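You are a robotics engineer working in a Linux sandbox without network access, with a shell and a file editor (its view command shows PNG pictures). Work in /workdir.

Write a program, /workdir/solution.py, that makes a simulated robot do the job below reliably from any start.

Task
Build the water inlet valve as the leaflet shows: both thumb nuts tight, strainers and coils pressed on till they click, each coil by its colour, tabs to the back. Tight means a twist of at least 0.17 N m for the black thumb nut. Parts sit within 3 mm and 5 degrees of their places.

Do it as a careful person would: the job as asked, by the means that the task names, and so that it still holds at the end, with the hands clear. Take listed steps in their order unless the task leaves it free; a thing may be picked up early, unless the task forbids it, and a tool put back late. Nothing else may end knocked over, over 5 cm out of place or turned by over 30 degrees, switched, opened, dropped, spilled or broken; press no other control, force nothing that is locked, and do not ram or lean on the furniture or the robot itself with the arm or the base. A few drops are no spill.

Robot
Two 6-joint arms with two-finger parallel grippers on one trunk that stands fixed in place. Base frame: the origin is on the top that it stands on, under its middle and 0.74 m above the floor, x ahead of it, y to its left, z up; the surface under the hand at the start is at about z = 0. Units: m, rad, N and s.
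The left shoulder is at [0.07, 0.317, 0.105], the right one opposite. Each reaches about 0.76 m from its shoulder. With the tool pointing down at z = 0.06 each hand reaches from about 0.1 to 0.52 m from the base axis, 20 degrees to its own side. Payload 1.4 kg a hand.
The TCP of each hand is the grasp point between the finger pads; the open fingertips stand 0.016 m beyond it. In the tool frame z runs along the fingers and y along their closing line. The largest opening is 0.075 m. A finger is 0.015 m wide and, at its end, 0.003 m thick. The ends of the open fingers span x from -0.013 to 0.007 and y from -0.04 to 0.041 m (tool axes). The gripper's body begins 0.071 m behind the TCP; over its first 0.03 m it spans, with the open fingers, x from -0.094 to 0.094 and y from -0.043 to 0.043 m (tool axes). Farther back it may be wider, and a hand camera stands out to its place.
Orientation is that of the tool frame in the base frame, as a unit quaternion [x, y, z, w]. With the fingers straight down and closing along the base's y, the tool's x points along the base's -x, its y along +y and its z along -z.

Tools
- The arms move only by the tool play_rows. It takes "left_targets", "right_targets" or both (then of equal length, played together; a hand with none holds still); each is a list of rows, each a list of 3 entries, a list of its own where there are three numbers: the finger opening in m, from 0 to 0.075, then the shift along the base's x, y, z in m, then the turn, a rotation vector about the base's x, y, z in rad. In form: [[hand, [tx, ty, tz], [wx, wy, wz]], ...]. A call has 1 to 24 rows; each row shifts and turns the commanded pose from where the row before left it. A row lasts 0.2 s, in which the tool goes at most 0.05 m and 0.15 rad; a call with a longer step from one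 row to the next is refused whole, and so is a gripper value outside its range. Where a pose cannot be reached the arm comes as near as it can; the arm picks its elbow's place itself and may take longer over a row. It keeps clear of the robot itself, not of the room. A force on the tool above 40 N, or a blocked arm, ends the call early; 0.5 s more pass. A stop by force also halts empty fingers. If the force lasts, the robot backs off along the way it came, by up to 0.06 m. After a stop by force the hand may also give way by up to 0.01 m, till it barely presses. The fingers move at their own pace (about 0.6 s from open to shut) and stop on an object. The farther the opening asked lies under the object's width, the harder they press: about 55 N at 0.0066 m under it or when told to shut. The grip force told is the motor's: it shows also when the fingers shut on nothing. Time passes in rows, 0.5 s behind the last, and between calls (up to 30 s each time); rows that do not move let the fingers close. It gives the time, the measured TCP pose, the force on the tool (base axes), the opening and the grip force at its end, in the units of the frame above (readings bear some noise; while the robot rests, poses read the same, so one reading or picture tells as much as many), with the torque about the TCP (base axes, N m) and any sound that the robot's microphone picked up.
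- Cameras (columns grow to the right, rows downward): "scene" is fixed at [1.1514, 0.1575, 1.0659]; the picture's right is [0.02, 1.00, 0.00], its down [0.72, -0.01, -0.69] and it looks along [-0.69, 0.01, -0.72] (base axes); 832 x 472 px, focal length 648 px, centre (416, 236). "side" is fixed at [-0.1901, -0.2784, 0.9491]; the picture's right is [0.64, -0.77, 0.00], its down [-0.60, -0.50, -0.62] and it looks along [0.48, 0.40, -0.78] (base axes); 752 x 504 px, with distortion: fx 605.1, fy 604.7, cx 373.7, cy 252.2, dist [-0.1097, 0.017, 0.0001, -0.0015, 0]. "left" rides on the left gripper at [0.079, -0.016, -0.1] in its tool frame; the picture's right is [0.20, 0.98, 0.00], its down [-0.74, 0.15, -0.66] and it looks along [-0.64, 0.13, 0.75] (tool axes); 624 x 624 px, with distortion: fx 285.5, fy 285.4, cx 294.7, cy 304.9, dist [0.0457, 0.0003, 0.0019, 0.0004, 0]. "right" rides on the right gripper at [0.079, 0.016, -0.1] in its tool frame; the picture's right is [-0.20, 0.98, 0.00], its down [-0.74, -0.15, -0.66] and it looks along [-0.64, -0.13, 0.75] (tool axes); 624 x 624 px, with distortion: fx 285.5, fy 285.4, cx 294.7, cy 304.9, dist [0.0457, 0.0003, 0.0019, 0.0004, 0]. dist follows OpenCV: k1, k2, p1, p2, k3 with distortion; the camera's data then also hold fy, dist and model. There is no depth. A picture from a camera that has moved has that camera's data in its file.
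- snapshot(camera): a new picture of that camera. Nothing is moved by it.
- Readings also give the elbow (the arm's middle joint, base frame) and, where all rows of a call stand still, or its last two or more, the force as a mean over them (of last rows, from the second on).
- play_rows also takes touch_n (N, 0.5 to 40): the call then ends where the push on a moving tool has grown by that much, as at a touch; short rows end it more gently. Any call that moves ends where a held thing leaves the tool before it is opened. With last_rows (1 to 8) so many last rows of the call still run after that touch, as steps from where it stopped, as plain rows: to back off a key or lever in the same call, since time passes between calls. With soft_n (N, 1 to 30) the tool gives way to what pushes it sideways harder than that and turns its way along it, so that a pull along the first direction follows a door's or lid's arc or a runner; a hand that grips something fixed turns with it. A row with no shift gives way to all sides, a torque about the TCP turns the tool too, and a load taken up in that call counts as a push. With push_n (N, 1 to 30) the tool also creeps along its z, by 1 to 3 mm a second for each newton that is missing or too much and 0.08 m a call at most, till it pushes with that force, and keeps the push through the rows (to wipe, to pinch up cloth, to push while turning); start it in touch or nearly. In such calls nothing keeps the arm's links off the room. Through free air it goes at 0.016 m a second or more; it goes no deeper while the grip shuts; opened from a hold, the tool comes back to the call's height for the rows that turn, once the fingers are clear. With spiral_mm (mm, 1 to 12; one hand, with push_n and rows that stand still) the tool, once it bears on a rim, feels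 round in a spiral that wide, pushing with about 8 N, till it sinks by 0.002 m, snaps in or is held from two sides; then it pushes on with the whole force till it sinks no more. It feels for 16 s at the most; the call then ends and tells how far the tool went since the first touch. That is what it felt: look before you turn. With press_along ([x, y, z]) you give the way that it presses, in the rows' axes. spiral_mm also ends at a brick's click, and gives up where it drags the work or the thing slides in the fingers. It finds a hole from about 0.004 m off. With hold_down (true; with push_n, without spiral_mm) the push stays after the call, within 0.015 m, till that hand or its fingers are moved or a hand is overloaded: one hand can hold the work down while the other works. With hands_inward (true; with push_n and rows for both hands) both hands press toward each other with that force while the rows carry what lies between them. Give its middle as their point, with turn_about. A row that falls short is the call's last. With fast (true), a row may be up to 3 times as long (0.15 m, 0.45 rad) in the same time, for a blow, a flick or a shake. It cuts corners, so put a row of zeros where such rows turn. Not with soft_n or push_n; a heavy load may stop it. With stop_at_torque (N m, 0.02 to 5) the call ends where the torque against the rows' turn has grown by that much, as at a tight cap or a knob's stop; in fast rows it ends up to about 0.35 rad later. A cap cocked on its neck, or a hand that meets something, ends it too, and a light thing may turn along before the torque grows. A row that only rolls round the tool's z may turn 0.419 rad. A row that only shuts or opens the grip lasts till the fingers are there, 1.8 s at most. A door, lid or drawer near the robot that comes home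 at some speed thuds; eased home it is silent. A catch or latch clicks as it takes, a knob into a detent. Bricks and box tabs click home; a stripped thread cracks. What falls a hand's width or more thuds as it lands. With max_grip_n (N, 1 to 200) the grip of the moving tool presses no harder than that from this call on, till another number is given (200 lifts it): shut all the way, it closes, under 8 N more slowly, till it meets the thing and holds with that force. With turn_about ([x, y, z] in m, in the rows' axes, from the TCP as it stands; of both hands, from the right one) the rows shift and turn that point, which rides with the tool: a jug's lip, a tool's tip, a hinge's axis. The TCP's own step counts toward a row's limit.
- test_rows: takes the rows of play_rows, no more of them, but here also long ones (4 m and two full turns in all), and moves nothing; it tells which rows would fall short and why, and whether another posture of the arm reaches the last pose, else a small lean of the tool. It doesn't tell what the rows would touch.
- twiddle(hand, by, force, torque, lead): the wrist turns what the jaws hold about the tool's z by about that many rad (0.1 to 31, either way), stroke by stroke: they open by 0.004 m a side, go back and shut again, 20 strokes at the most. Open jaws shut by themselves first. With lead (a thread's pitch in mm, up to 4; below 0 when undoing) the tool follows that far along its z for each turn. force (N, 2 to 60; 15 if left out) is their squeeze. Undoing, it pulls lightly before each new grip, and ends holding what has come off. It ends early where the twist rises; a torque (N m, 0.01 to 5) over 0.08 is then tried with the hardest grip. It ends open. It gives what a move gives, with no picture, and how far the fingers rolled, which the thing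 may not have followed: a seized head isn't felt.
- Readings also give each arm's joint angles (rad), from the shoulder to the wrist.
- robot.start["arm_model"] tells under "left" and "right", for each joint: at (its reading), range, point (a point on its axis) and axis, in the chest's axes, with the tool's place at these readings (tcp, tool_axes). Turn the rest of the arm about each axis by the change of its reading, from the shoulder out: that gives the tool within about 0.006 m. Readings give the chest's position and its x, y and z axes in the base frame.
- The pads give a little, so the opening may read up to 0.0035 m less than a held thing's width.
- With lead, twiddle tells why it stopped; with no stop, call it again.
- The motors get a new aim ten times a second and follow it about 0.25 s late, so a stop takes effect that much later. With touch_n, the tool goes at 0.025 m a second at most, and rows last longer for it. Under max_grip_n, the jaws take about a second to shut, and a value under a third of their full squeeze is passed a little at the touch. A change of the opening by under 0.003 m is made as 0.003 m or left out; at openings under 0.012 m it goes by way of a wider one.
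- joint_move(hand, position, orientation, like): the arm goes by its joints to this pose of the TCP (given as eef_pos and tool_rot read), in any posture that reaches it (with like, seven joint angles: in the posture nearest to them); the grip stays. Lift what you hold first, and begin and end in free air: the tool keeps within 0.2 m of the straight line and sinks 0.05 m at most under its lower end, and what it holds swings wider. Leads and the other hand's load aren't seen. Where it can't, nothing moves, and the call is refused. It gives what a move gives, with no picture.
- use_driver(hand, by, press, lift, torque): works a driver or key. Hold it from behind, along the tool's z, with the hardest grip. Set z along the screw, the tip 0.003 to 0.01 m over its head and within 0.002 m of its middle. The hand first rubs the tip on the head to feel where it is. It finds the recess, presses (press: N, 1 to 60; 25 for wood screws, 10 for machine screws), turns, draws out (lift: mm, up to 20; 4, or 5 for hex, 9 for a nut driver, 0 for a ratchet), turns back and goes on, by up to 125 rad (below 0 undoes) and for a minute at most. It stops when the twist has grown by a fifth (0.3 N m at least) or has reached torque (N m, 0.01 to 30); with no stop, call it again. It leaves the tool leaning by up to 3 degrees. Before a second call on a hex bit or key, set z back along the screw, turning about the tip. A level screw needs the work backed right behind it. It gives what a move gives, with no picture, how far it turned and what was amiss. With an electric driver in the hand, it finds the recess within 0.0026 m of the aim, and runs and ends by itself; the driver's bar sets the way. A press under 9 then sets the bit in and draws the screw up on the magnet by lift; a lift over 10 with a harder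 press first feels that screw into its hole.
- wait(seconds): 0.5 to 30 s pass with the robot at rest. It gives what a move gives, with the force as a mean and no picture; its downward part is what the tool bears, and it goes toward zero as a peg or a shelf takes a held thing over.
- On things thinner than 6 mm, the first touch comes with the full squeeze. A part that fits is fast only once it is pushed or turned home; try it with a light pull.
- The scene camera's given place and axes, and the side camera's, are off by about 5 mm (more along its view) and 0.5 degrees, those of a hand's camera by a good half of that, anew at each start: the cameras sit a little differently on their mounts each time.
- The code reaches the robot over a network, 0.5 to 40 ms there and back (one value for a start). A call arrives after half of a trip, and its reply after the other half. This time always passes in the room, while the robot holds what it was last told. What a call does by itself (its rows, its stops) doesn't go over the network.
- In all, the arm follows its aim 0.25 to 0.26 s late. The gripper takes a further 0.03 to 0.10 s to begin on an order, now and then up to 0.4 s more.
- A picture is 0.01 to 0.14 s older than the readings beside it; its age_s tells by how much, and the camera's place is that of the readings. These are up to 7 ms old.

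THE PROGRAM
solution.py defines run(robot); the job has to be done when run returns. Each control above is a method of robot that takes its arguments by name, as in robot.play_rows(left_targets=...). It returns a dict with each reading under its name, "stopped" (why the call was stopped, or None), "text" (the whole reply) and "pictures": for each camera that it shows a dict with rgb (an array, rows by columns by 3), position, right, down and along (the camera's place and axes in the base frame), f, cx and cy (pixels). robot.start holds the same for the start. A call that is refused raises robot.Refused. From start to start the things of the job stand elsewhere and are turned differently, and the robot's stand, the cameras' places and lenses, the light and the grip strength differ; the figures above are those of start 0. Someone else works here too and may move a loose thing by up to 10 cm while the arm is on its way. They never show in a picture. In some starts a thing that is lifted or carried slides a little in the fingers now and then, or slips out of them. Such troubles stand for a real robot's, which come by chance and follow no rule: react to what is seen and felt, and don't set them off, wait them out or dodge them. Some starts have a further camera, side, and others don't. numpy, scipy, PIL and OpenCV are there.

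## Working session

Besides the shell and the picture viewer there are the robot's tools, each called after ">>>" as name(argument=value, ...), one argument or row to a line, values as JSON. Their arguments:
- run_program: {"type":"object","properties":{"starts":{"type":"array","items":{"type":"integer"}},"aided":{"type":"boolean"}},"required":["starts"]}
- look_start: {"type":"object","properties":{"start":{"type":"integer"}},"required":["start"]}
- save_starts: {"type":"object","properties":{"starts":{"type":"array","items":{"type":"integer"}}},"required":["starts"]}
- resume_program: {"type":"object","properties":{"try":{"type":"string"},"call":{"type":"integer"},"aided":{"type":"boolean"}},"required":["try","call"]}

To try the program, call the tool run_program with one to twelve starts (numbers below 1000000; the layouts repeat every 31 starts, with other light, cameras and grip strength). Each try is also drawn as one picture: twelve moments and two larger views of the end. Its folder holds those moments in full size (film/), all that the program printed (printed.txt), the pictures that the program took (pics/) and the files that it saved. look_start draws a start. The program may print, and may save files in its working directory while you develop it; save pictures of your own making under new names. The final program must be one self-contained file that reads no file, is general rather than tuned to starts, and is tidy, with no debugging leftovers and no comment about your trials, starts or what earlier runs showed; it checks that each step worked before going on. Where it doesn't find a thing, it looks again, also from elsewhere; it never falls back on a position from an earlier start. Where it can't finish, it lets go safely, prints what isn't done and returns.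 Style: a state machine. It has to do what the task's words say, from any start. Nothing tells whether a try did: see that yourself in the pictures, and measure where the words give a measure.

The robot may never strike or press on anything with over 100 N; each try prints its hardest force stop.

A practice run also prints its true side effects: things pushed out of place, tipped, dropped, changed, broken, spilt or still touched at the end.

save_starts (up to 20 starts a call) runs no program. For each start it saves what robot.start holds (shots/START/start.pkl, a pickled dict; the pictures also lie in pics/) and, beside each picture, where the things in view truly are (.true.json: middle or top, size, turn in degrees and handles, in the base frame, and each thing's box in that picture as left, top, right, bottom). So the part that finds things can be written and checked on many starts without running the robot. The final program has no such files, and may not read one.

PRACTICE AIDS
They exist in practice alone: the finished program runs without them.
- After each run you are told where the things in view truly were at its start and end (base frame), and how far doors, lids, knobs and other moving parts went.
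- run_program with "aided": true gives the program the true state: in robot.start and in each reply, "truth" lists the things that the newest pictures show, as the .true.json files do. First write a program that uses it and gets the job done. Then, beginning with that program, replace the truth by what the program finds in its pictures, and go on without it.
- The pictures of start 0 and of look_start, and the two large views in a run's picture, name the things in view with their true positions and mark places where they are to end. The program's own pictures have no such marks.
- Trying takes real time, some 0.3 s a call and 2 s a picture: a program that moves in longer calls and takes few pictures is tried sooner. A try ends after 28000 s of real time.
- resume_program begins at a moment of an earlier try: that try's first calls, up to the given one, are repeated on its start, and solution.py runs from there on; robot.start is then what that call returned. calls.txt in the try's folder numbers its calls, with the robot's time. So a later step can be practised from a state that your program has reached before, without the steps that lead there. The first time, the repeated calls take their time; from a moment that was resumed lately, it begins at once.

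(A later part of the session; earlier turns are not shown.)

View /workdir/v/s.png

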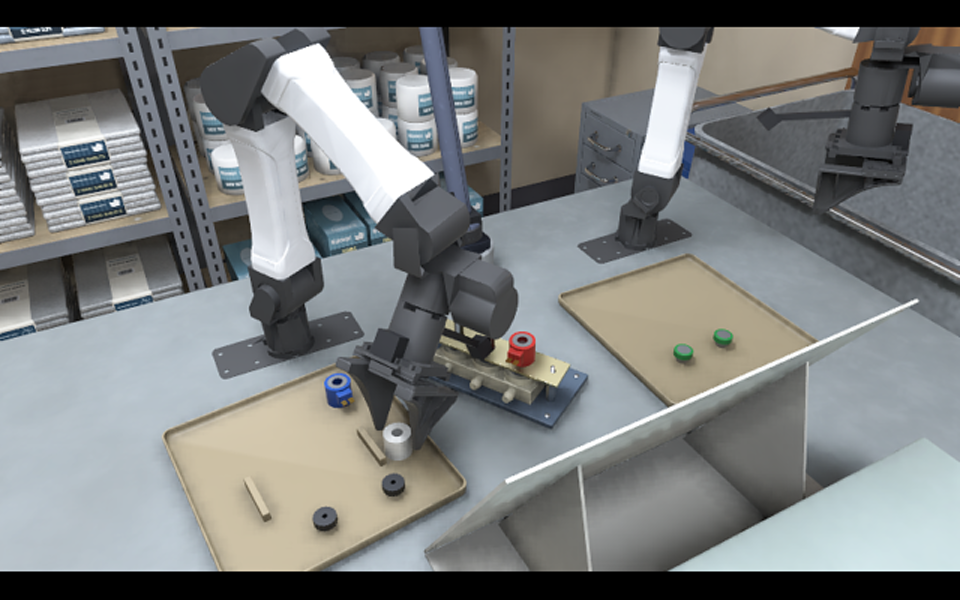

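```bash
cd /workdir && wc -l src/*.py && cat src/a_geometry.py src/b_arm.py
```

```text
    96 src/a_geometry.py
   276 src/b_arm.py
   291 src/c_vision.py
   237 src/d_models.py
   210 src/e_search.py
   345 src/f_bench.py
   565 src/g_hands.py
   240 src/h_job.py
  2260 total
"""Builds the water inlet valve: diaphragms, guide tubes, clamp plate, nuts, strainers, coils.

Things are found in the hand cameras' pictures by fitting outline models.  The arm nearer to the
valve builds; the other one hands over what lies beyond its reach by setting it down between them.
Lengths are metres, except in the shape models, which are written in millimetres.
"""
from copy import copy
from dataclasses import dataclass, field, replace
from functools import lru_cache
from itertools import islice, product

import cv2
import numpy as np
from scipy.optimize import least_squares
from scipy.spatial.transform import Rotation

MM = 1e-3
DEG = np.pi / 180
UP = np.array([0.0, 0.0, 1.0])


class Setback(Exception):
    """A step did not work; the job goes back to looking at how things stand."""


# ---------------------------------------------------------------------------------- geometry

def rot(vector):
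    return cv2.Rodrigues(np.array(vector, float))[0]


def rotvec(matrix):
    return Rotation.from_matrix(matrix).as_rotvec()


def pose(rotation=None, position=(0, 0, 0)):
    T = np.eye(4)
    T[:3, 3] = position
    if rotation is not None:
        T[:3, :3] = rotation
    return T


def standing(position, yaw=0.0):
    """The pose of an upright thing."""
    return pose(rot(UP * yaw), position)


def inv(T):
    return pose(T[:3, :3].T, -T[:3, :3].T @ T[:3, 3])


def apply(T, points):
    return np.asarray(points) @ T[:3, :3].T + T[:3, 3]


def stepped(T, x):
    """T after a turn x[:3] and a shift x[3:], both in its own axes."""
    return T @ pose(rot(x[:3]), x[3:])


def shifted(T, shift):
    return pose(T[:3, :3], T[:3, 3] + shift)


def difference(goal, T):
    """The shift and the turn from T to goal, in the axes that both are given in."""
    return np.r_[goal[:3, 3] - T[:3, 3], rotvec(goal[:3, :3] @ T[:3, :3].T)]


def yaw_of(T):
    return np.arctan2(T[1, 0] - T[0, 1], T[0, 0] + T[1, 1])


def heading_of(tool):
    return np.arctan2(-tool[0, 1], tool[1, 1])


def tilt_of(T):
    return np.arccos(np.clip(T[2, 2], -1, 1))


def wrap(angle):
    return (angle + np.pi) % (2 * np.pi) - np.pi


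def apart(a, b):
    """The distance between two points as seen from above."""
    return float(np.hypot(a[0] - b[0], a[1] - b[1]))


def pointing_down(heading, lean=0.0):
    """Tool axes with the camera looking toward heading and the fingertips leaning that way."""
    return rot(UP * heading) @ rot([0, -lean, 0]) @ np.diag([-1.0, 1.0, -1.0])


# -------------------------------------------------------------------------------------- arms

class Chain:
    """Kinematics of one arm, from the robot's own description of it."""

    JOINTS = [0, 1, 3, 4, 5, 6]
    MASSES = (1.5, 1.0, 0.5, 1.0)  # upper arm, forearm, wrist, gripper

    def __init__(self, start, side):
        model = start["arm_model"][side]
        chest = UP * start["chest position"][2]
        self.rest = np.array(model["at"])[self.JOINTS]
        self.low, self.high = np.array(model["range"])[self.JOINTS].T
        self.points = np.array(model["point"])[self.JOINTS] + chest
        self.axes = np.array(model["axis"])[self.JOINTS]
        self.axes /= np.linalg.norm(self.axes, axis=1)[:, None]
        tool_axes = Rotation.from_matrix(np.transpose(model["tool_axes"])).as_matrix()
        self.tool = pose(tool_axes, model["tcp"] + chest)

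    def frames(self, q):
        """The tool's pose, the joints' axes and a point on each of them."""
        R, t, axes, points = np.eye(3), np.zeros(3), [], []
        for axis, point, angle in zip(self.axes, self.points, q - self.rest):
            axes.append(R @ axis)
            points.append(R @ point + t)
            R = R @ rot(axis * angle)
            t = points[-1] - R @ point
        return pose(R, t) @ self.tool, np.array(axes), np.array(points)

    def pose(self, q):
        return self.frames(q)[0]

    def jacobian(self, q):
        T, axes, points = self.frames(q)
        return T, np.vstack([np.cross(axes, T[:3, 3] - points).T, axes.T])

    def gravity(self, q):
        """The torque of the arm's own weight about each joint."""
        T, axes, p = self.frames(q)
        centres = np.array([p[1] + p[2], p[2] + p[3], 2 * p[4], p[5] + T[:3, 3]]) / 2
        carried = np.array([1, 2, 3, 5]) >= np.arange(6)[:, None]
        levers = ((centres - p[:, None]) * (carried * self.MASSES)[..., None]).sum(1)
        return (axes * np.cross(levers, -9.81 * UP)).sum(1)

    def solve(self, goal, q):
        """The joint angles near q that reach goal, whatever their limits; None if there are none."""
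        weight = np.array([1, 1, 1, 0.2, 0.2, 0.2])
        for _ in range(30):
            T, J = self.jacobian(q)
            error, J = weight * difference(goal, T), weight[:, None] * J
            if np.linalg.norm(error) < 2e-5:
                return q
            change = np.linalg.solve(J.T @ J + 1e-5 * np.eye(6), J.T @ error)
            q = q + change * min(1.0, 0.5 / np.abs(change).max())
        return None

    def margin(self, q):
        return min((q - self.low).min(), (self.high - q).min())


class Arm:
    """One arm: its calibration, its readings and the joint angles that it was last told."""

    STIFFNESS = np.array([80.0, 80.0, 80.0, 10.0, 10.0, 10.0])   # N m per rad
    FRICTION = np.array([0.4, 0.95, 0.95, 0.7, 0.75, 0.6]) * DEG  # how far a joint trails its aim
    PLAY = np.array([0.2, 0.0, 0.0, 0.0, 0.08, 0.08]) * DEG       # gear play, to either side
    FLEX = np.array([0.0, 0.07, 0.07, 0.22, 0.1, 0.0]) * DEG      # unread bending per N m

    def __init__(self, robot, side):
        self.robot, self.side = robot, side
        self.chain = Chain(robot.start, side)
        self.offset = np.zeros(6)
        self.stand = np.eye(4)
        self.mount = self.fingers_mount = np.eye(4)
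        self.kick = 1.25 * np.tile(self.FRICTION, (2, 1))
        self.link, self.clicks = None, 0
        self.read(robot.start)
        self.aim = self.q
        self.opening = min(self.gap, 0.075)

    # Readings and calibration.

    def read(self, reply):
        """Takes the readings from a reply; the tool's pose refines the coarser joint angles."""
        value = lambda name: np.array(reply[f"{self.side}_{name}"], float)
        self.gap, self.force, self.torque = float(value("finger_gap")), value("wrist_force"), value("ft_torque")
        self.clicks += any(line.startswith("heard") and ("snap" in line or "click" in line)
                           for line in reply.get("text", "").splitlines())
        self.read_pose = pose(Rotation.from_quat(value("tool_rot")).as_matrix(), value("eef_pos"))
        q = value("joint angles")[Chain.JOINTS]
        T, J = self.chain.jacobian(q)
        weight = np.array([10, 10, 10, 1, 1, 1])
        self.q = q + np.linalg.lstsq(np.vstack([weight[:, None] * J, np.eye(6)]),
                                     np.r_[weight * difference(self.read_pose, T), np.zeros(6)],
                                     rcond=None)[0]
        link = self.q if self.link is None else self.link
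        self.link = np.clip(link, self.q - self.PLAY, self.q + self.PLAY)

    def bend(self, q):
        return self.offset + self.FLEX * self.chain.gravity(q)

    def pose(self, q=None):
        """Where the tool truly is, now or at the readings q."""
        q = self.link if q is None else q
        return self.stand @ self.chain.pose(q + self.bend(q))

    @property
    def base(self):
        return apply(self.stand, self.chain.points[0]) * [1, 1, 0]

    def azimuth(self, point):
        return np.arctan2(point[1] - self.base[1], point[0] - self.base[0])

    def outward(self, point):
        return rot(UP * self.azimuth(point))[:, 0]

    def joints_for(self, goal, near=None):
        """The readings at which the tool truly has this pose, or None."""
        if near is None:
            azimuth = self.azimuth(goal[:3, 3])
            first, last = np.sign(self.chain.axes[[0, 5], 2])
            near = np.array([first * azimuth, 0.44, 1.27, 1.3, 1.57, last * wrap(heading_of(goal) - azimuth)])
        q = self.chain.solve(inv(self.stand) @ goal, near)
        return None if q is None else q - self.bend(q)

    def reaching(self, goal, near=None):
        """Like joints_for, but the tool leans outward as far as the wrist's limit demands."""
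        axis = np.cross(self.outward(goal[:3, 3]), UP)
        for _ in range(16):
            near = self.joints_for(goal, near)
            excess = 0.15 if near is None else near[3] - self.chain.high[3] + 0.07
            if excess < 0.01:
                return near
            if near is not None:
                wrist = self.chain.frames(near)[1][3]
                axis = wrist * np.sign(wrist @ axis)
            goal = pose(rot(axis * 0.7 * excess) @ goal[:3, :3], goal[:3, 3])
        raise Setback("a pose is out of the arm's reach")

    # Paths: lists of joint angles, one for each row.

    def leg(self, a, b, floor=None, pace=1.0):
        """From a to b with a soft start and stop: straight, or round the base and above floor."""
        start, end = self.pose(a), self.pose(b)
        middle = self.pose((a + b) / 2)
        halves = np.array([difference(middle, start), difference(end, middle)])
        length, turn = (np.linalg.norm(halves[:, k:k + 3], axis=1).sum() for k in (0, 3))
        if length < 0.5 * MM and turn < 0.2 * DEG:
            return [b]
        count = int(np.ceil(max(length / 0.04, turn / 0.125) / pace)) + 2
        speed = np.minimum(np.minimum(np.arange(count), np.arange(count)[::-1]) * 0.35 + 0.3, 1)
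        path = []
        for share in np.cumsum(speed)[:-1] / speed.sum():
            q = a + (b - a) * share
            T = self.pose(q)
            if floor is None:
                T[:3, 3] = start[:3, 3] + (end[:3, 3] - start[:3, 3]) * share
            else:
                T[2, 3] = max(T[2, 3], floor)
            path.append(self.reaching(T, q))
        return path + [b]

    def above(self, q, height):
        """The posture over q at that height, or a little farther out if q is close to the base."""
        T = self.pose(q)
        outward = self.outward(T[:3, 3]) * max(0.0, 0.15 - apart(T[:3, 3], self.base))
        return self.reaching(shifted(T, outward + UP * max(0.0, height - T[2, 3])), q)

    def route(self, a, b, height):
        """From a up to height, across, and down to b."""
        over_a, over_b = self.above(a, height), self.above(b, height)
        return self.leg(a, over_a) + self.leg(over_a, over_b, height) + self.leg(over_b, b)

    def rows(self, path, opening):
        """The rows that lead along a path; steps too long for one row are split."""
        rows, last = [], self.chain.pose(self.aim)
        for q in path:
            T = self.chain.pose(q)
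            step, last = difference(T, last), T
            count = int(max(np.linalg.norm(step[:3]) / 0.049, np.linalg.norm(step[3:]) / 0.148)) + 1
            rows += [[opening, (step[:3] / count).tolist(), (step[3:] / count).tolist()]] * count
        return rows

    def allows(self, path, opening):
        """Whether the robot would follow the path without meeting its limits or itself."""
        sparse = path[::-(len(path) // 24 + 1)][::-1]
        poses = [self.chain.pose(q) for q in [self.aim] + sparse]
        steps = [difference(b, a) for a, b in zip(poses, poses[1:])]
        rows = [[opening, step[:3].tolist(), step[3:].tolist()] for step in steps]
        return "fall short" not in self.robot.test_rows(**{self.side + "_targets": rows})["text"]

    # Motion.

    def play(self, path, **options):
        """Plays a path and tells whether all of it was played."""
        rows = self.rows(path, self.opening)
        for first in range(0, len(rows), 24):
            reply = self.robot.play_rows(**{self.side + "_targets": rows[first:first + 24]}, **options)
            self.read(reply)
            if reply["stopped"] or "out of reach" in reply["text"]:
                self.aim = self.q
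                return False
        self.aim = path[-1]
        return True

    def anchor(self):
        """Makes the arm's aim known again by telling it to go where it is; needs free air."""
        q, T = self.q, self.chain.pose(self.q)
        try:
            self.read(self.robot.joint_move(hand=self.side, position=T[:3, 3].tolist(),
                                            orientation=Rotation.from_matrix(T[:3, :3]).as_quat().tolist(),
                                            like=np.insert(q, 2, 0.0).tolist()))
            self.aim = q
        except self.robot.Refused:
            pass

    def follow(self, path, still=0):
        """Plays a path with each joint's aim ahead of it by its friction, and ends at rest."""
        led, lead, last = [], np.zeros(6), self.q
        for q in path:
            lead = np.clip(lead + 8 * (q - last), -self.FRICTION, self.FRICTION)
            led.append(np.clip(q + 0.85 * lead, self.chain.low + 0.005, self.chain.high - 0.005))
            last = q
        return self.play(led + [led[-1]] + [path[-1]] * (1 + still))

    def line(self, goal, pace=0.5, still=0):
        return self.follow(self.leg(self.q, self.reaching(goal, self.q), pace=pace), still)

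    def rise(self, height, pace=0.5):
        return self.line(shifted(self.pose(), UP * height), pace, still=2)

    def nudge(self, change):
        """Moves joints by fractions of a degree, with a short kick over their friction."""
        way, joints = (change > 0).astype(int), np.arange(6)
        start = self.q
        kicked = start + np.sign(change) * self.kick[way, joints] + 1.1 * change
        if not self.play([kicked, kicked, start + change]):
            return False
        missing = np.abs(change) - np.sign(change) * (self.q - start)
        learnt = self.kick[way, joints] + np.where(change, np.clip(0.6 * missing, -0.2 * DEG, 0.2 * DEG), 0)
        self.kick[way, joints] = np.clip(learnt, 0.4 * self.FRICTION, 2.5 * self.FRICTION)
        return True

    def settle(self, goal, across=0.8 * MM, upward=0.8 * MM, turn=1.0 * DEG, yaw=None, tries=14):
        """Brings the tool to goal within the tolerances; the wrist takes up the last errors."""
        yaw = yaw or turn
        for _ in range(tries):
            error = difference(goal, self.pose())
            J = self.chain.jacobian(self.link + self.offset)[1]
            size = error / [across, across, upward, turn, turn, yaw]
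            if max(np.hypot(*size[:2]), abs(size[2]), np.hypot(*size[3:5]), abs(size[5])) < 1:
                return True
            full = np.linalg.solve(J, error)
            moving = np.abs(full) > 0.4 * turn
            moving[1] |= abs(size[2]) > 0.8 or moving[2]
            moving[3:5] = True
            moving[5] |= abs(size[5]) > 0.8 or moving[0]
            weight = 1 / np.array([across, across, upward, 2 * turn, 2 * turn, yaw])
            change = np.zeros(6)
            change[moving] = np.linalg.lstsq(weight[:, None] * J[:, moving], weight * error, rcond=None)[0]
            change[np.linalg.norm(weight[:, None] * J * change, axis=0) < 0.45] = 0
            change += np.where(change, np.sign(change) * self.PLAY + self.link - self.q, 0)
            if not change.any() or not self.nudge(change):
                break
        return False

    def bearing(self, q, force):
        """The aim at which the tool, held at the readings q, presses down with force beyond its friction."""
        lever = self.chain.jacobian(q + self.offset)[1][2]
        return q - lever * force / self.STIFFNESS - 0.85 * self.FRICTION * np.sign(lever) * [0, 1, 1, 0, 0, 0]

    def grip(self, opening, **options):
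        self.opening = float(np.clip(opening, 0.0, 0.075))
        return self.play([self.aim], **options)
```

```bash
cd /workdir && cat src/c_vision.py src/d_models.py
```

```text
# ------------------------------------------------------------------------ pictures and outlines

class View:
    """A picture, its lens, where the camera stood and which pixels the gripper hides."""

    def __init__(self, picture):
        self.rgb = np.asarray(picture["rgb"])
        self.focal = np.array([picture["f"], picture.get("fy", picture["f"])])
        self.centre = np.array([picture["cx"], picture["cy"]]) - 0.5
        self.dist = np.array(picture.get("dist", np.zeros(5)), float)
        axes = np.transpose([picture["right"], picture["down"], picture["along"]])
        self.camera = pose(Rotation.from_matrix(axes).as_matrix(), picture["position"])
        self.hidden = np.zeros(self.rgb.shape[:2], np.uint8)

    def project(self, points):
        p = apply(inv(self.camera), points)
        x, y = (np.clip(p[..., k] / np.maximum(p[..., 2], 1e-3), -1.8, 1.8) for k in (0, 1))
        k1, k2, p1, p2, k3 = self.dist
        r = x * x + y * y
        gain = 1 + r * (k1 + r * (k2 + r * k3))
        return np.stack([x * gain + 2 * p1 * x * y + p2 * (r + 2 * x * x),
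                         y * gain + p1 * (r + 2 * y * y) + 2 * p2 * x * y], -1) * self.focal + self.centre

    def ray(self, pixel):
        """The direction in which a pixel looks."""
        lens = np.array([[self.focal[0], 0, self.centre[0]], [0, self.focal[1], self.centre[1]], [0, 0, 1]])
        flat = np.r_[cv2.undistortPoints(np.array(pixel, float).reshape(1, 1, 2), lens, self.dist).ravel(), 1]
        return self.camera[:3, :3] @ flat / np.linalg.norm(flat)

    def at_height(self, pixel, height):
        """The point at that height which a pixel shows."""
        ray = self.ray(pixel)
        return self.camera[:3, 3] + ray * (height - self.camera[2, 3]) / min(ray[2], -1e-3)

    def sees(self, pixels):
        rows, columns = self.hidden.shape
        x, y = np.rint(pixels[..., 0]).astype(int), np.rint(pixels[..., 1]).astype(int)
        inside = (x >= 3) & (x < columns - 3) & (y >= 3) & (y < rows - 3)
        return inside & (self.hidden[np.clip(y, 0, rows - 1), np.clip(x, 0, columns - 1)] == 0)

    def sample(self, pixels):
        pixels = pixels.astype(np.float32)
        return cv2.remap(smoothed(self), pixels[..., 0], pixels[..., 1], cv2.INTER_CUBIC,
                         borderMode=cv2.BORDER_REPLICATE)

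    def hide(self, hulls, T):
        """Marks the pixels behind convex bodies, given by their corners in the frame T."""
        for corners in hulls:
            outline = cv2.convexHull(np.rint(self.project(apply(T, corners))).astype(np.int32))
            cv2.fillConvexPoly(self.hidden, outline, 1)
            cv2.polylines(self.hidden, [outline], True, 1, 5)


@lru_cache(maxsize=2)
def smoothed(view):
    return cv2.GaussianBlur(view.rgb.astype(np.float32), (0, 0), 0.7)


class Shape:
    """A thing's sharp edges, and the upright cylinders and boxes that it consists of."""

    def __init__(self):
        self.points, self.tangents = np.zeros((0, 3)), np.zeros((0, 3))
        self.cylinders, self.boxes, self.walls = [], [], []

    def edge(self, points, tangents):
        self.points = np.vstack([self.points, points * MM])
        self.tangents = np.vstack([self.tangents, tangents])

    def circle(self, x, y, z, radius):
        count = int(10 + 1.8 * radius)
        angle = (np.arange(count) + 0.5) * 2 * np.pi / count
        cos, sin = np.cos(angle), np.sin(angle)
        self.edge(np.c_[x + radius * cos, y + radius * sin, z + 0 * cos], np.c_[-sin, cos, 0 * cos])

    def line(self, a, b, count):
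        step = np.subtract(b, a).astype(float)
        self.edge(a + np.outer(np.arange(1, count + 1) / (count + 1), step),
                  np.tile(step / np.linalg.norm(step), (count, 1)))

    def rectangle(self, x0, x1, y0, y1, z, spacing=7):
        corners = [(x0, y0, z), (x1, y0, z), (x1, y1, z), (x0, y1, z), (x0, y0, z)]
        for a, b in zip(corners, corners[1:]):
            self.line(a, b, int(apart(a, b) / spacing) + 1)

    def cylinder(self, x, y, z0, z1, radius, bore=0.0, wall=0):
        """A solid; wall is the number of points on each of its two upright outlines."""
        self.cylinders.append(np.array([x, y, z0, z1, radius, bore]) * MM)
        if wall:
            self.walls.append((self.cylinders[-1], wall))

    def box(self, x0, x1, y0, y1, z0, z1):
        self.boxes.append(np.array([[x0, y0, z0], [x1, y1, z1]]) * MM)

    def joined(self, other, position, edges=True):
        """This shape with another that stands, unturned, at position; without edges it is only in the way."""
        shape, shift = copy(self), np.r_[position, position[2], 0, 0]
        shape.cylinders = self.cylinders + [cylinder + shift for cylinder in other.cylinders]
        shape.boxes = self.boxes + [box + position for box in other.boxes]
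        if edges:
            shape.points = np.vstack([self.points, other.points + position])
            shape.tangents = np.vstack([self.tangents, other.tangents])
            shape.walls = self.walls + [(cylinder + shift, count) for cylinder, count in other.walls]
        return shape

    def squashed(self, direction, share):
        """The same shape with its edges drawn in along a direction."""
        shape = copy(self)
        shape.points = self.points - share * np.outer(self.points @ direction, direction)
        return shape

    def hulls(self):
        """The corners of each solid."""
        angle = np.arange(16) * np.pi / 8
        hulls = [np.vstack([np.c_[x + r * np.cos(angle), y + r * np.sin(angle), z + 0 * angle] for z in (z0, z1)])
                 for x, y, z0, z1, r, _ in self.cylinders]
        return hulls + [np.array(np.meshgrid(*box.T)).reshape(3, -1).T for box in self.boxes]

    def distance(self, points):
        """From each point to the nearest solid; negative inside."""
        excesses = [np.maximum(low - points, points - high) for low, high in self.boxes]
        for x, y, z0, z1, radius, bore in self.cylinders:
            r = np.hypot(points[:, 0] - x, points[:, 1] - y)
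            excesses.append(np.c_[np.maximum(r - radius, bore - r if bore else -1),
                                  np.maximum(z0 - points[:, 2], points[:, 2] - z1)])
        return np.min([np.linalg.norm(np.maximum(e, 0), axis=1) + np.minimum(e.max(1), 0) for e in excesses], 0)

    def hides(self, points, eye, skin=0.2 * MM):
        """Which points a solid hides from the eye."""
        way = eye - points
        way[np.abs(way) < 1e-9] = 1e-9
        level = (way[:, :2] ** 2).sum(1)
        hidden = np.zeros(len(points), bool)
        for x, y, z0, z1, radius, bore in self.cylinders:
            ends = (np.array([[z0 + skin], [z1 - skin]]) - points[:, 2]) / way[:, 2]
            enter, leave = np.maximum(ends.min(0), 0), np.minimum(ends.max(0), 1)
            off = points[:, :2] - [x, y]
            nearest = np.clip(-(off * way[:, :2]).sum(1) / level, enter, leave)
            r = np.linalg.norm(off + np.array([nearest, enter, leave])[..., None] * way[:, :2], axis=2)
            hidden |= (leave > enter) & (r[0] < radius - skin) & (r[1:].max(0) > bore + skin)
        for low, high in self.boxes:
            ends = np.array([low + skin - points, high - skin - points]) / way
            hidden |= np.maximum(ends.min(0).max(1), 0) < np.minimum(ends.max(0).min(1), 1)
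        return hidden

    def outline(self, view, T):
        """The edge points that the view shows: in the shape's frame, as pixels, and their normals."""
        eye = apply(inv(T), view.camera[:3, 3])
        points, tangents = [self.points], [self.tangents]
        for (x, y, z0, z1, radius, _), count in self.walls:
            toward = np.arctan2(eye[1] - y, eye[0] - x)
            spread = np.arccos(min(1.0, radius / apart(eye, (x, y))))
            z = np.linspace(z0, z1, count + 2)[1:-1]
            for angle in (toward - spread, toward + spread):
                points.append(np.c_[x + radius * np.cos(angle) + 0 * z, y + radius * np.sin(angle) + 0 * z, z])
                tangents.append(np.tile(UP, (count, 1)))
        points, tangents = np.vstack(points), np.vstack(tangents)
        pixels = view.project(apply(T, points))
        along = view.project(apply(T, points + 1e-4 * tangents)) - pixels
        along /= np.linalg.norm(along, axis=1)[:, None] + 1e-12
        shown = view.sees(pixels) & ~self.hides(points, eye)
        return points[shown], pixels[shown], np.c_[-along[:, 1], along[:, 0]][shown]


@dataclass
class Tipped:
    """A shape that has fallen over; lie is its pose in an upright frame on the table."""
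    shape: Shape
    lie: np.ndarray

    def hulls(self):
        return [apply(self.lie, corners) for corners in self.shape.hulls()]

    def distance(self, points):
        return self.shape.distance(apply(inv(self.lie), points))

    def hides(self, points, eye):
        return self.shape.hides(apply(inv(self.lie), points), apply(inv(self.lie), eye))

    def outline(self, view, T):
        """Thinned out where circles are seen edge on, lest any straight edge should match them."""
        points, pixels, normals = self.shape.outline(view, T @ self.lie)
        kept = np.unique(np.rint(pixels / 3) @ [1, 1000], return_index=True)[1]
        return apply(self.lie, points[kept]), pixels[kept], normals[kept]


def edge_profiles(view, pixels, normals, reach):
    """Offsets along the normals, in half pixels, with the step of colour at each of them."""
    offsets = np.arange(-reach - 1, reach + 1.01, 0.5)
    grid = pixels[:, None] + offsets[:, None] * normals[:, None]
    along = np.c_[normals[:, 1], -normals[:, 0]][:, None]
    colours = (view.sample(grid) + view.sample(grid + along) + view.sample(grid - along)) / 3
    return offsets[1:-1], colours[:, 2:] - colours[:, :-2]


def nearest_edges(view, pixels, normals, width):
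    """How far along its normal each pixel's edge lies, and how distinct that edge is (0 to 1)."""
    offsets, steps = edge_profiles(view, pixels, normals, int(2.5 * width + 1))
    slope = np.linalg.norm(steps, axis=2) / np.sqrt(3)
    inner = slope[:, 1:-1]
    peaks = (inner >= slope[:, :-2]) & (inner > slope[:, 2:])
    merit = np.where(peaks, inner / (inner + 6) * np.exp(-0.5 * (offsets[1:-1] / width) ** 2), 0)
    index, best = np.arange(len(slope)), merit.argmax(1)
    a, b, c = (slope[index, best + k] for k in range(3))
    offset = offsets[best + 1] + 0.5 * np.clip(0.5 * (a - c) / np.minimum(a - 2 * b + c, -1e-6), -0.5, 0.5)
    return offset, np.where(merit[index, best] > 0, b * b / (b * b + 25), 0)


@dataclass
class Fit:
    pose: np.ndarray
    quality: float  # the share of the outline that lies on edges
    count: int      # outline points in view


def best_of(fits):
    return max(fits, key=lambda found: found.quality)


def fit(view, shape, guess, spread, pivot=(0, 0, 0), widths=(3, 2, 1.5, 1, 1), start=None):
    """Moves a shape onto the picture's edges.

    spread holds the doubts about guess: three turns about pivot and three shifts, in its own axes.
    """
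    place = lambda x: stepped(guess @ pose(None, pivot), x) @ pose(None, np.negative(pivot))
    x = np.zeros(6) if start is None else start
    prior = np.asarray(spread, float) ** -2
    for width in widths:
        points, pixels, normals = shape.outline(view, place(x))
        if len(points) < 12:
            return Fit(guess, 0.0, len(points))
        offset, weight = nearest_edges(view, pixels, normals, width)
        J = np.stack([((view.project(apply(place(x + 1e-5 * e), points)) - pixels) * normals).sum(1) / 1e-5
                      for e in np.eye(6)], 1)
        change = np.zeros(6)
        for _ in range(4):
            w = 3 * weight / (1 + ((offset - J @ change) / (0.4 * width)) ** 2)
            change = np.linalg.solve(J.T @ (J * w[:, None]) + np.diag(prior), J.T @ (w * offset) - prior * x)
        x = x + change
    return Fit(place(x), float((weight * (np.abs(offset - J @ change) < 0.8)).mean()), len(points))


def edge_maps(image, blur):
    """Eight pictures that tell how clear an edge across each of eight directions is."""
    gx, gy = cv2.Sobel(image, -1, 1, 0) / 8, cv2.Sobel(image, -1, 0, 1) / 8
    mean = np.full((1, 3), 1 / 3, np.float32)
    xx, xy, yy = (cv2.transform(product, mean) for product in (gx * gx, gx * gy, gy * gy))
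    scale = (np.sqrt(xx + yy) + 4) ** 2
    maps = []
    for angle in np.arange(8, dtype=np.float32) * np.float32(np.pi / 8):
        cos, sin = np.cos(angle), np.sin(angle)
        share = np.maximum(cos * cos * xx + 2 * cos * sin * xy + sin * sin * yy, 0) / scale
        maps.append(cv2.GaussianBlur(share * np.sqrt(share), (0, 0), blur))
    return maps


def direction_bins(normals):
    return np.rint(np.arctan2(normals[:, 1], normals[:, 0]) * 8 / np.pi).astype(int) % 8


@lru_cache(maxsize=1)
def padded_edge_maps(view):
    return [np.pad(edges * (view.hidden == 0), 80) for edges in edge_maps(smoothed(view), 1.5)]


def best_shift(view, pixels, normals, reach):
    """The shift of an outline, up to reach pixels, that lays it best on edges, and its score."""
    maps, total = padded_edge_maps(view), np.zeros((2 * reach + 1, 2 * reach + 1), np.float32)
    for (x, y), k in zip(np.rint(pixels).astype(int) + 80 - reach, direction_bins(normals)):
        total += maps[k][y:y + 2 * reach + 1, x:x + 2 * reach + 1]
    y, x = np.unravel_index(total.argmax(), total.shape)
    return np.array([x, y]) - reach, total.max() / (len(pixels) + 10)


def snap(view, shape, guesses, reach):
    """The guess, shifted level, whose outline lies best on edges."""
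    best, best_score = guesses[0], 0.0
    for guess in guesses:
        points, pixels, normals = shape.outline(view, guess)
        if len(points) < 12:
            continue
        shift, score = best_shift(view, pixels, normals, reach)
        if score > best_score:
            middle = apply(guess, points.mean(0))
            moved = view.at_height(view.project(middle) + shift, middle[2]) - middle
            best, best_score = shifted(guess, moved), score
    return best


# ------------------------------------------------------------------------------------- shapes
# The valve's frame: x along the row of bowls from HOT to COLD, y toward the back, z up from the top.

BOWLS, POSTS, PORTS = (-46, 0, 46), (-88, 88), (-23, 23)
ROW, PORT_ROW = 15, -28.2


def valve_shape():
    shape = Shape()
    shape.box(-110, 110, -54, 54, 0, 10.8)
    shape.rectangle(-109.3, 109.3, -53.7, 53.7, 10.8)
    shape.rectangle(-66.2, 66.2, -53, -42.9, 11.1)
    shape.box(-71.8, 71.8, -8, 37.8, 10.8, 32)
    shape.rectangle(-71.8, 71.8, -8, 37.8, 32)
    for x in BOWLS:
        shape.cylinder(x, ROW, 32, 43, 21.6, 14.84)
        for z, radius in ((43, 21.6), (43, 14.84), (33, 3.7)):
            shape.circle(x, ROW, z, radius)
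        shape.box(x - 6, x + 6, 37, 55, 17, 29)
    for x in PORTS:
        shape.cylinder(x, PORT_ROW, 10.8, 35.2, 13.27, 8.94)
        shape.circle(x, PORT_ROW, 35.2, 13.27)
        shape.circle(x, PORT_ROW, 35.2, 8.94)
    for x in POSTS:
        shape.cylinder(x, ROW, 10.8, 51, 6)
        shape.cylinder(x, ROW, 51, 65, 2.3)
        for y in (-42, 42):
            shape.circle(np.sign(x) * 97.8, y, 11.5, 2.7)
    return shape


def tray_shape():
    """Its floor is left out of the solids, since things stand on it."""
    shape = Shape()
    shape.rectangle(-130, 130, -130, 130, 15, spacing=12)
    for rim in (-127, 127):
        shape.box(rim - 5, rim + 5, -132, 132, 0, 15)
        shape.box(-132, 132, rim - 5, rim + 5, 0, 15)
    return shape


def drum(shape, z0, z1, radius, bore=0.0, wall=3):
    """Adds a cylinder on the axis with all its outlines."""
    shape.cylinder(0, 0, z0, z1, radius, bore, wall)
    shape.circle(0, 0, z0, radius)
    shape.circle(0, 0, z1, radius)


def diaphragm_shape():
    shape = Shape()
    drum(shape, 0, 3.1, 14.5, wall=0)
    shape.cylinder(0, 0, 3.1, 11.5, 6.1, wall=3)
    shape.circle(0, 0, 3.1, 6.1)
    shape.cylinder(0, 0, 11.5, 13.5, 5.5)
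    shape.circle(0, 0, 13.5, 5.5)
    return shape


def tube_shape():
    shape = Shape()
    drum(shape, 0, 13.9, 14.5)
    drum(shape, 13.9, 44.4, 5.95, wall=8)
    shape.cylinder(0, 0, 44.4, 46.1, 4.5)
    shape.circle(0, 0, 46.1, 4.5)
    return shape


def plate_shape():
    shape = Shape()
    shape.box(-102, 102, -19, 19, 0, 4)
    shape.rectangle(-102, 102, -19, 19, 4)
    shape.rectangle(-102, 102, -19, 19, 0)
    for x in BOWLS + POSTS:
        shape.circle(x, 0, 4, 6.75 if x in BOWLS else 3.2)
    return shape


def nut_shape():
    shape = Shape()
    shape.cylinder(0, 0, 0, 4, 7)
    drum(shape, 4.1, 13, 12.1)
    shape.circle(0, 0, 13, 2.55)
    return shape


def strainer_shape():
    shape = Shape()
    shape.cylinder(0, 0, 0, 9.4, 8)
    drum(shape, 9.4, 17.5, 12.35)
    shape.circle(0, 0, 17.9, 9.07)
    return shape


def coil_shape():
    """The tabs point along y."""
    shape = Shape()
    drum(shape, 0, 28.7, 15.9, wall=6)
    shape.circle(0, 0, 29, 12)
    shape.circle(0, 0, 29, 6.25)
    shape.box(-8.5, 8.5, 12, 22.5, 8.3, 25.6)
    for z in (8.3, 25.6):
        shape.line((-8.5, 22.5, z), (8.5, 22.5, z), 6)
    for side in (-1, 1):
        shape.line((8.5 * side, 22.5, 8.3), (8.5 * side, 22.5, 25.6), 4)
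        for z in (8.3, 25.6):
            shape.line((8.5 * side, 14, z), (8.5 * side, 22.5, z), 3)
        shape.box(4.5 * side - 3.1, 4.5 * side + 3.1, 22.5, 31, 16.6, 17.1)
        shape.line((1.4 * side, 31, 17.1), (7.6 * side, 31, 17.1), 3)
        for x in (1.4, 7.6):
            shape.line((x * side, 22.5, 17.1), (x * side, 31, 17.1), 3)
    return shape


# The gripper, in the tool's frame.  Each cut across a finger: z, back x, front x, thickness.
FINGER_CUTS = np.array([(15.6, -4.8, 6.4, 2.5), (2.4, -16.5, 6.8, 4.5), (-12.8, -27.5, 7.2, 6.9),
                        (-27.4, -37.3, 7.5, 12.7), (-53.6, -55.0, 8.2, 23.0)])
TIP, OPEN = 15.6 * MM, 75 * MM


def finger_cut(cut, gap, side):
    z, back, front, thickness = cut
    return np.array([(x, side * (gap / MM / 2 + t), z) for x in (back, front) for t in (0, thickness)]) * MM


def gripper_hulls(gap):
    """Convex bodies that cover what a hand camera shows of its own gripper."""
    hulls = [np.vstack([finger_cut(a, gap, side), finger_cut(b, gap, side)])
             for side in (-1, 1) for a, b in zip(FINGER_CUTS, FINGER_CUTS[1:])]
    return hulls + [np.array(np.meshgrid((-90, 8), (-75, 75), (-110, -59))).reshape(3, -1).T * MM]


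@lru_cache(maxsize=64)
def hand_points(gap):
    """Points on the fingers' skin and just ahead of the gripper's body, for keeping them clear of things."""
    points = list(product(np.linspace(-98, 98, 18), np.linspace(-47, 47, 9), [-66]))
    for z in np.r_[np.arange(15.6, -30, -4), -38, -46, -53.6]:
        back, front, thickness = (np.interp(-z, -FINGER_CUTS[:, 0], FINGER_CUTS[:, k]) for k in (1, 2, 3))
        points += [(x, side * (gap / MM / 2 + t), z) for side in (-1, 1) for t in (0, thickness)
                   for x in np.linspace(back, front, int((front - back) / 6) + 2)]
    return np.array(points) * MM


def finger_shape(gap):
    """The fingers' edges that the hand camera shows clearly."""
    shape = Shape()
    inner = [(5.37, 0, 15.63), (-4.82, 0, 15.58), (-16.55, 0, 2.43), (-37.31, 0, -27.4)]
    outer = [(5.37, 0, 15.63), (6.41, 2.42, 15.55), (7.21, 6.86, -12.76), (8.17, 22.96, -53.57)]
    for side in (-1, 1):
        for corners, counts in ((inner, (6, 12, 12)), (outer, (2, 14, 16))):
            corners = [(x, side * (gap / MM / 2 + t), z) for x, t, z in corners]
            for a, b, count in zip(corners, corners[1:], counts):
                shape.line(a, b, count)
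    return shape


@dataclass(eq=False)
class Kind:
    """What there is to know about handling one kind of part."""
    name: str
    shape: Shape
    width: float         # between the fingers
    tips: float          # height of the fingertips over the part's foot while it is held
    top: float           # the part's height
    mouths: tuple        # heights of its foot over the table where it has to be in line to go on
    seated: float        # and where it is home
    grips: tuple = None  # headings of the tool against the part; any, if it is round
    turns: tuple = None  # turns of the part against the valve that are right; any, if it is round
    fasten: str = "lay"  # "lay", "press" or "screw"
    slide: float = 0.0   # the last bit of the way, which it slides by itself or is screwed
    span: float = 0.0    # from its middle to its farthest hole

    def __post_init__(self):
        for length in ("width", "tips", "top", "mouths", "seated", "slide", "span"):
            setattr(self, length, np.multiply(getattr(self, length), MM))

    @property
    def fallen(self):
        return isinstance(self.shape, Tipped)


def widest_drum(shape):
    """Its lower and upper end and its radius."""
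    return max(shape.cylinders, key=lambda cylinder: cylinder[4])[2:5]


def ways_to_lie(kind, underside, tilts):
    """The kinds that a part turns into when it falls over toward x, to be gripped across its widest
    drum.  underside holds the radii of the edges on its foot, tilts its (tilt, roll) in degrees."""
    shape, (z0, z1, widest) = copy(kind.shape), widest_drum(kind.shape)
    for radius in underside:
        shape.circle(0, 0, 0, radius)
    shape.walls = [(cylinder, 2 * count if cylinder[4] == widest else count // 2) for cylinder, count in shape.walls]
    for tilt, roll in tilts:
        lie = pose(rot([0, tilt * DEG, 0])) @ standing(-UP * (z0 + z1) / 2, roll * DEG)
        corners = apply(lie, np.vstack(shape.hulls()))
        low, (_, width, top) = corners.min(0), np.ptp(corners, axis=0)
        tipped = Tipped(shape, shifted(lie, [0, -low[1] - width / 2, -low[2]]))
        grips = None if tilt == 180 and kind.grips is None else tuple(ALL_ROUND)
        yield Kind(kind.name, tipped, width / MM, max(1.5, -low[2] / MM - 9), top / MM, (), 0, grips)


ALL_ROUND = np.arange(24) * 15 * DEG
COIL_GRIPS = tuple(np.array([-90, -105, -75, -118, -62, 90, 75, 105]) * DEG)  # the fingers miss the tabs' block

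DIAPHRAGM = Kind("diaphragm", diaphragm_shape(), 12.5, 6.8, 13.5, (43,), 33, slide=4.0)
TUBE = Kind("guide tube", tube_shape(), 12, 24, 46, (43,), 37)
PLATE = Kind("clamp plate", plate_shape(), 38, 0.5, 4, (83, 65), 51, (0, np.pi), (0, np.pi), span=88)
NUT = Kind("thumb nut", nut_shape(), 24.5, 4.5, 13, (65,), 55, fasten="screw", slide=4.0)
STRAINER = Kind("strainer", strainer_shape(), 24.5, 11.3, 18, (35.2,), 25.8, fasten="press")
RED, WHITE, BLUE = COILS = [Kind(colour + " coil", coil_shape(), 32, 14.5, 29, (83,), 55, COIL_GRIPS, (0,), "press")
                            for colour in ("red", "white", "blue")]
KINDS = [DIAPHRAGM, TUBE, PLATE, NUT, STRAINER] + COILS
COIL_TILTS = [(49, -90), (90, -90), (90, -20), (90, 90), (90, 200), (180, 90)]
FALLEN = [*ways_to_lie(DIAPHRAGM, (), [(134, 0)]),
          *ways_to_lie(TUBE, (7,), [(106, 0)]),
          *ways_to_lie(NUT, (2.55, 7), [(90, 0), (180, 0)]),
          *ways_to_lie(STRAINER, (6.9,), [(62, 0), (90, 0), (180, 0)]),
          *(way for coil in COILS for way in ways_to_lie(coil, (6.25,), COIL_TILTS))]
VALVE, TRAY = valve_shape(), tray_shape()

# The leaflet's steps in their order: which part goes where.
LEAFLET = ([(DIAPHRAGM, x, ROW) for x in BOWLS] + [(TUBE, x, ROW) for x in BOWLS] + [(PLATE, 0, ROW)]
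           + [(NUT, x, ROW) for x in POSTS] + [(STRAINER, x, PORT_ROW) for x in PORTS]
           + [(coil, x, ROW) for coil, x in zip(COILS, BOWLS)])


@lru_cache(maxsize=None)
def assembled(steps, pending=False, exact=False):
    """The valve's shape after so many steps.  A pending part, that of the next step, only hides what
    is behind it; so does the plate, which has some play, in the exact shape."""
    shape = VALVE
    for step, (kind, x, y) in enumerate(LEAFLET[:steps + pending]):
        edges = step < steps and kind is not DIAPHRAGM and not (exact and kind is PLATE)
        shape = shape.joined(kind.shape, np.array([x * MM, y * MM, kind.seated]), edges)
    return shape
```

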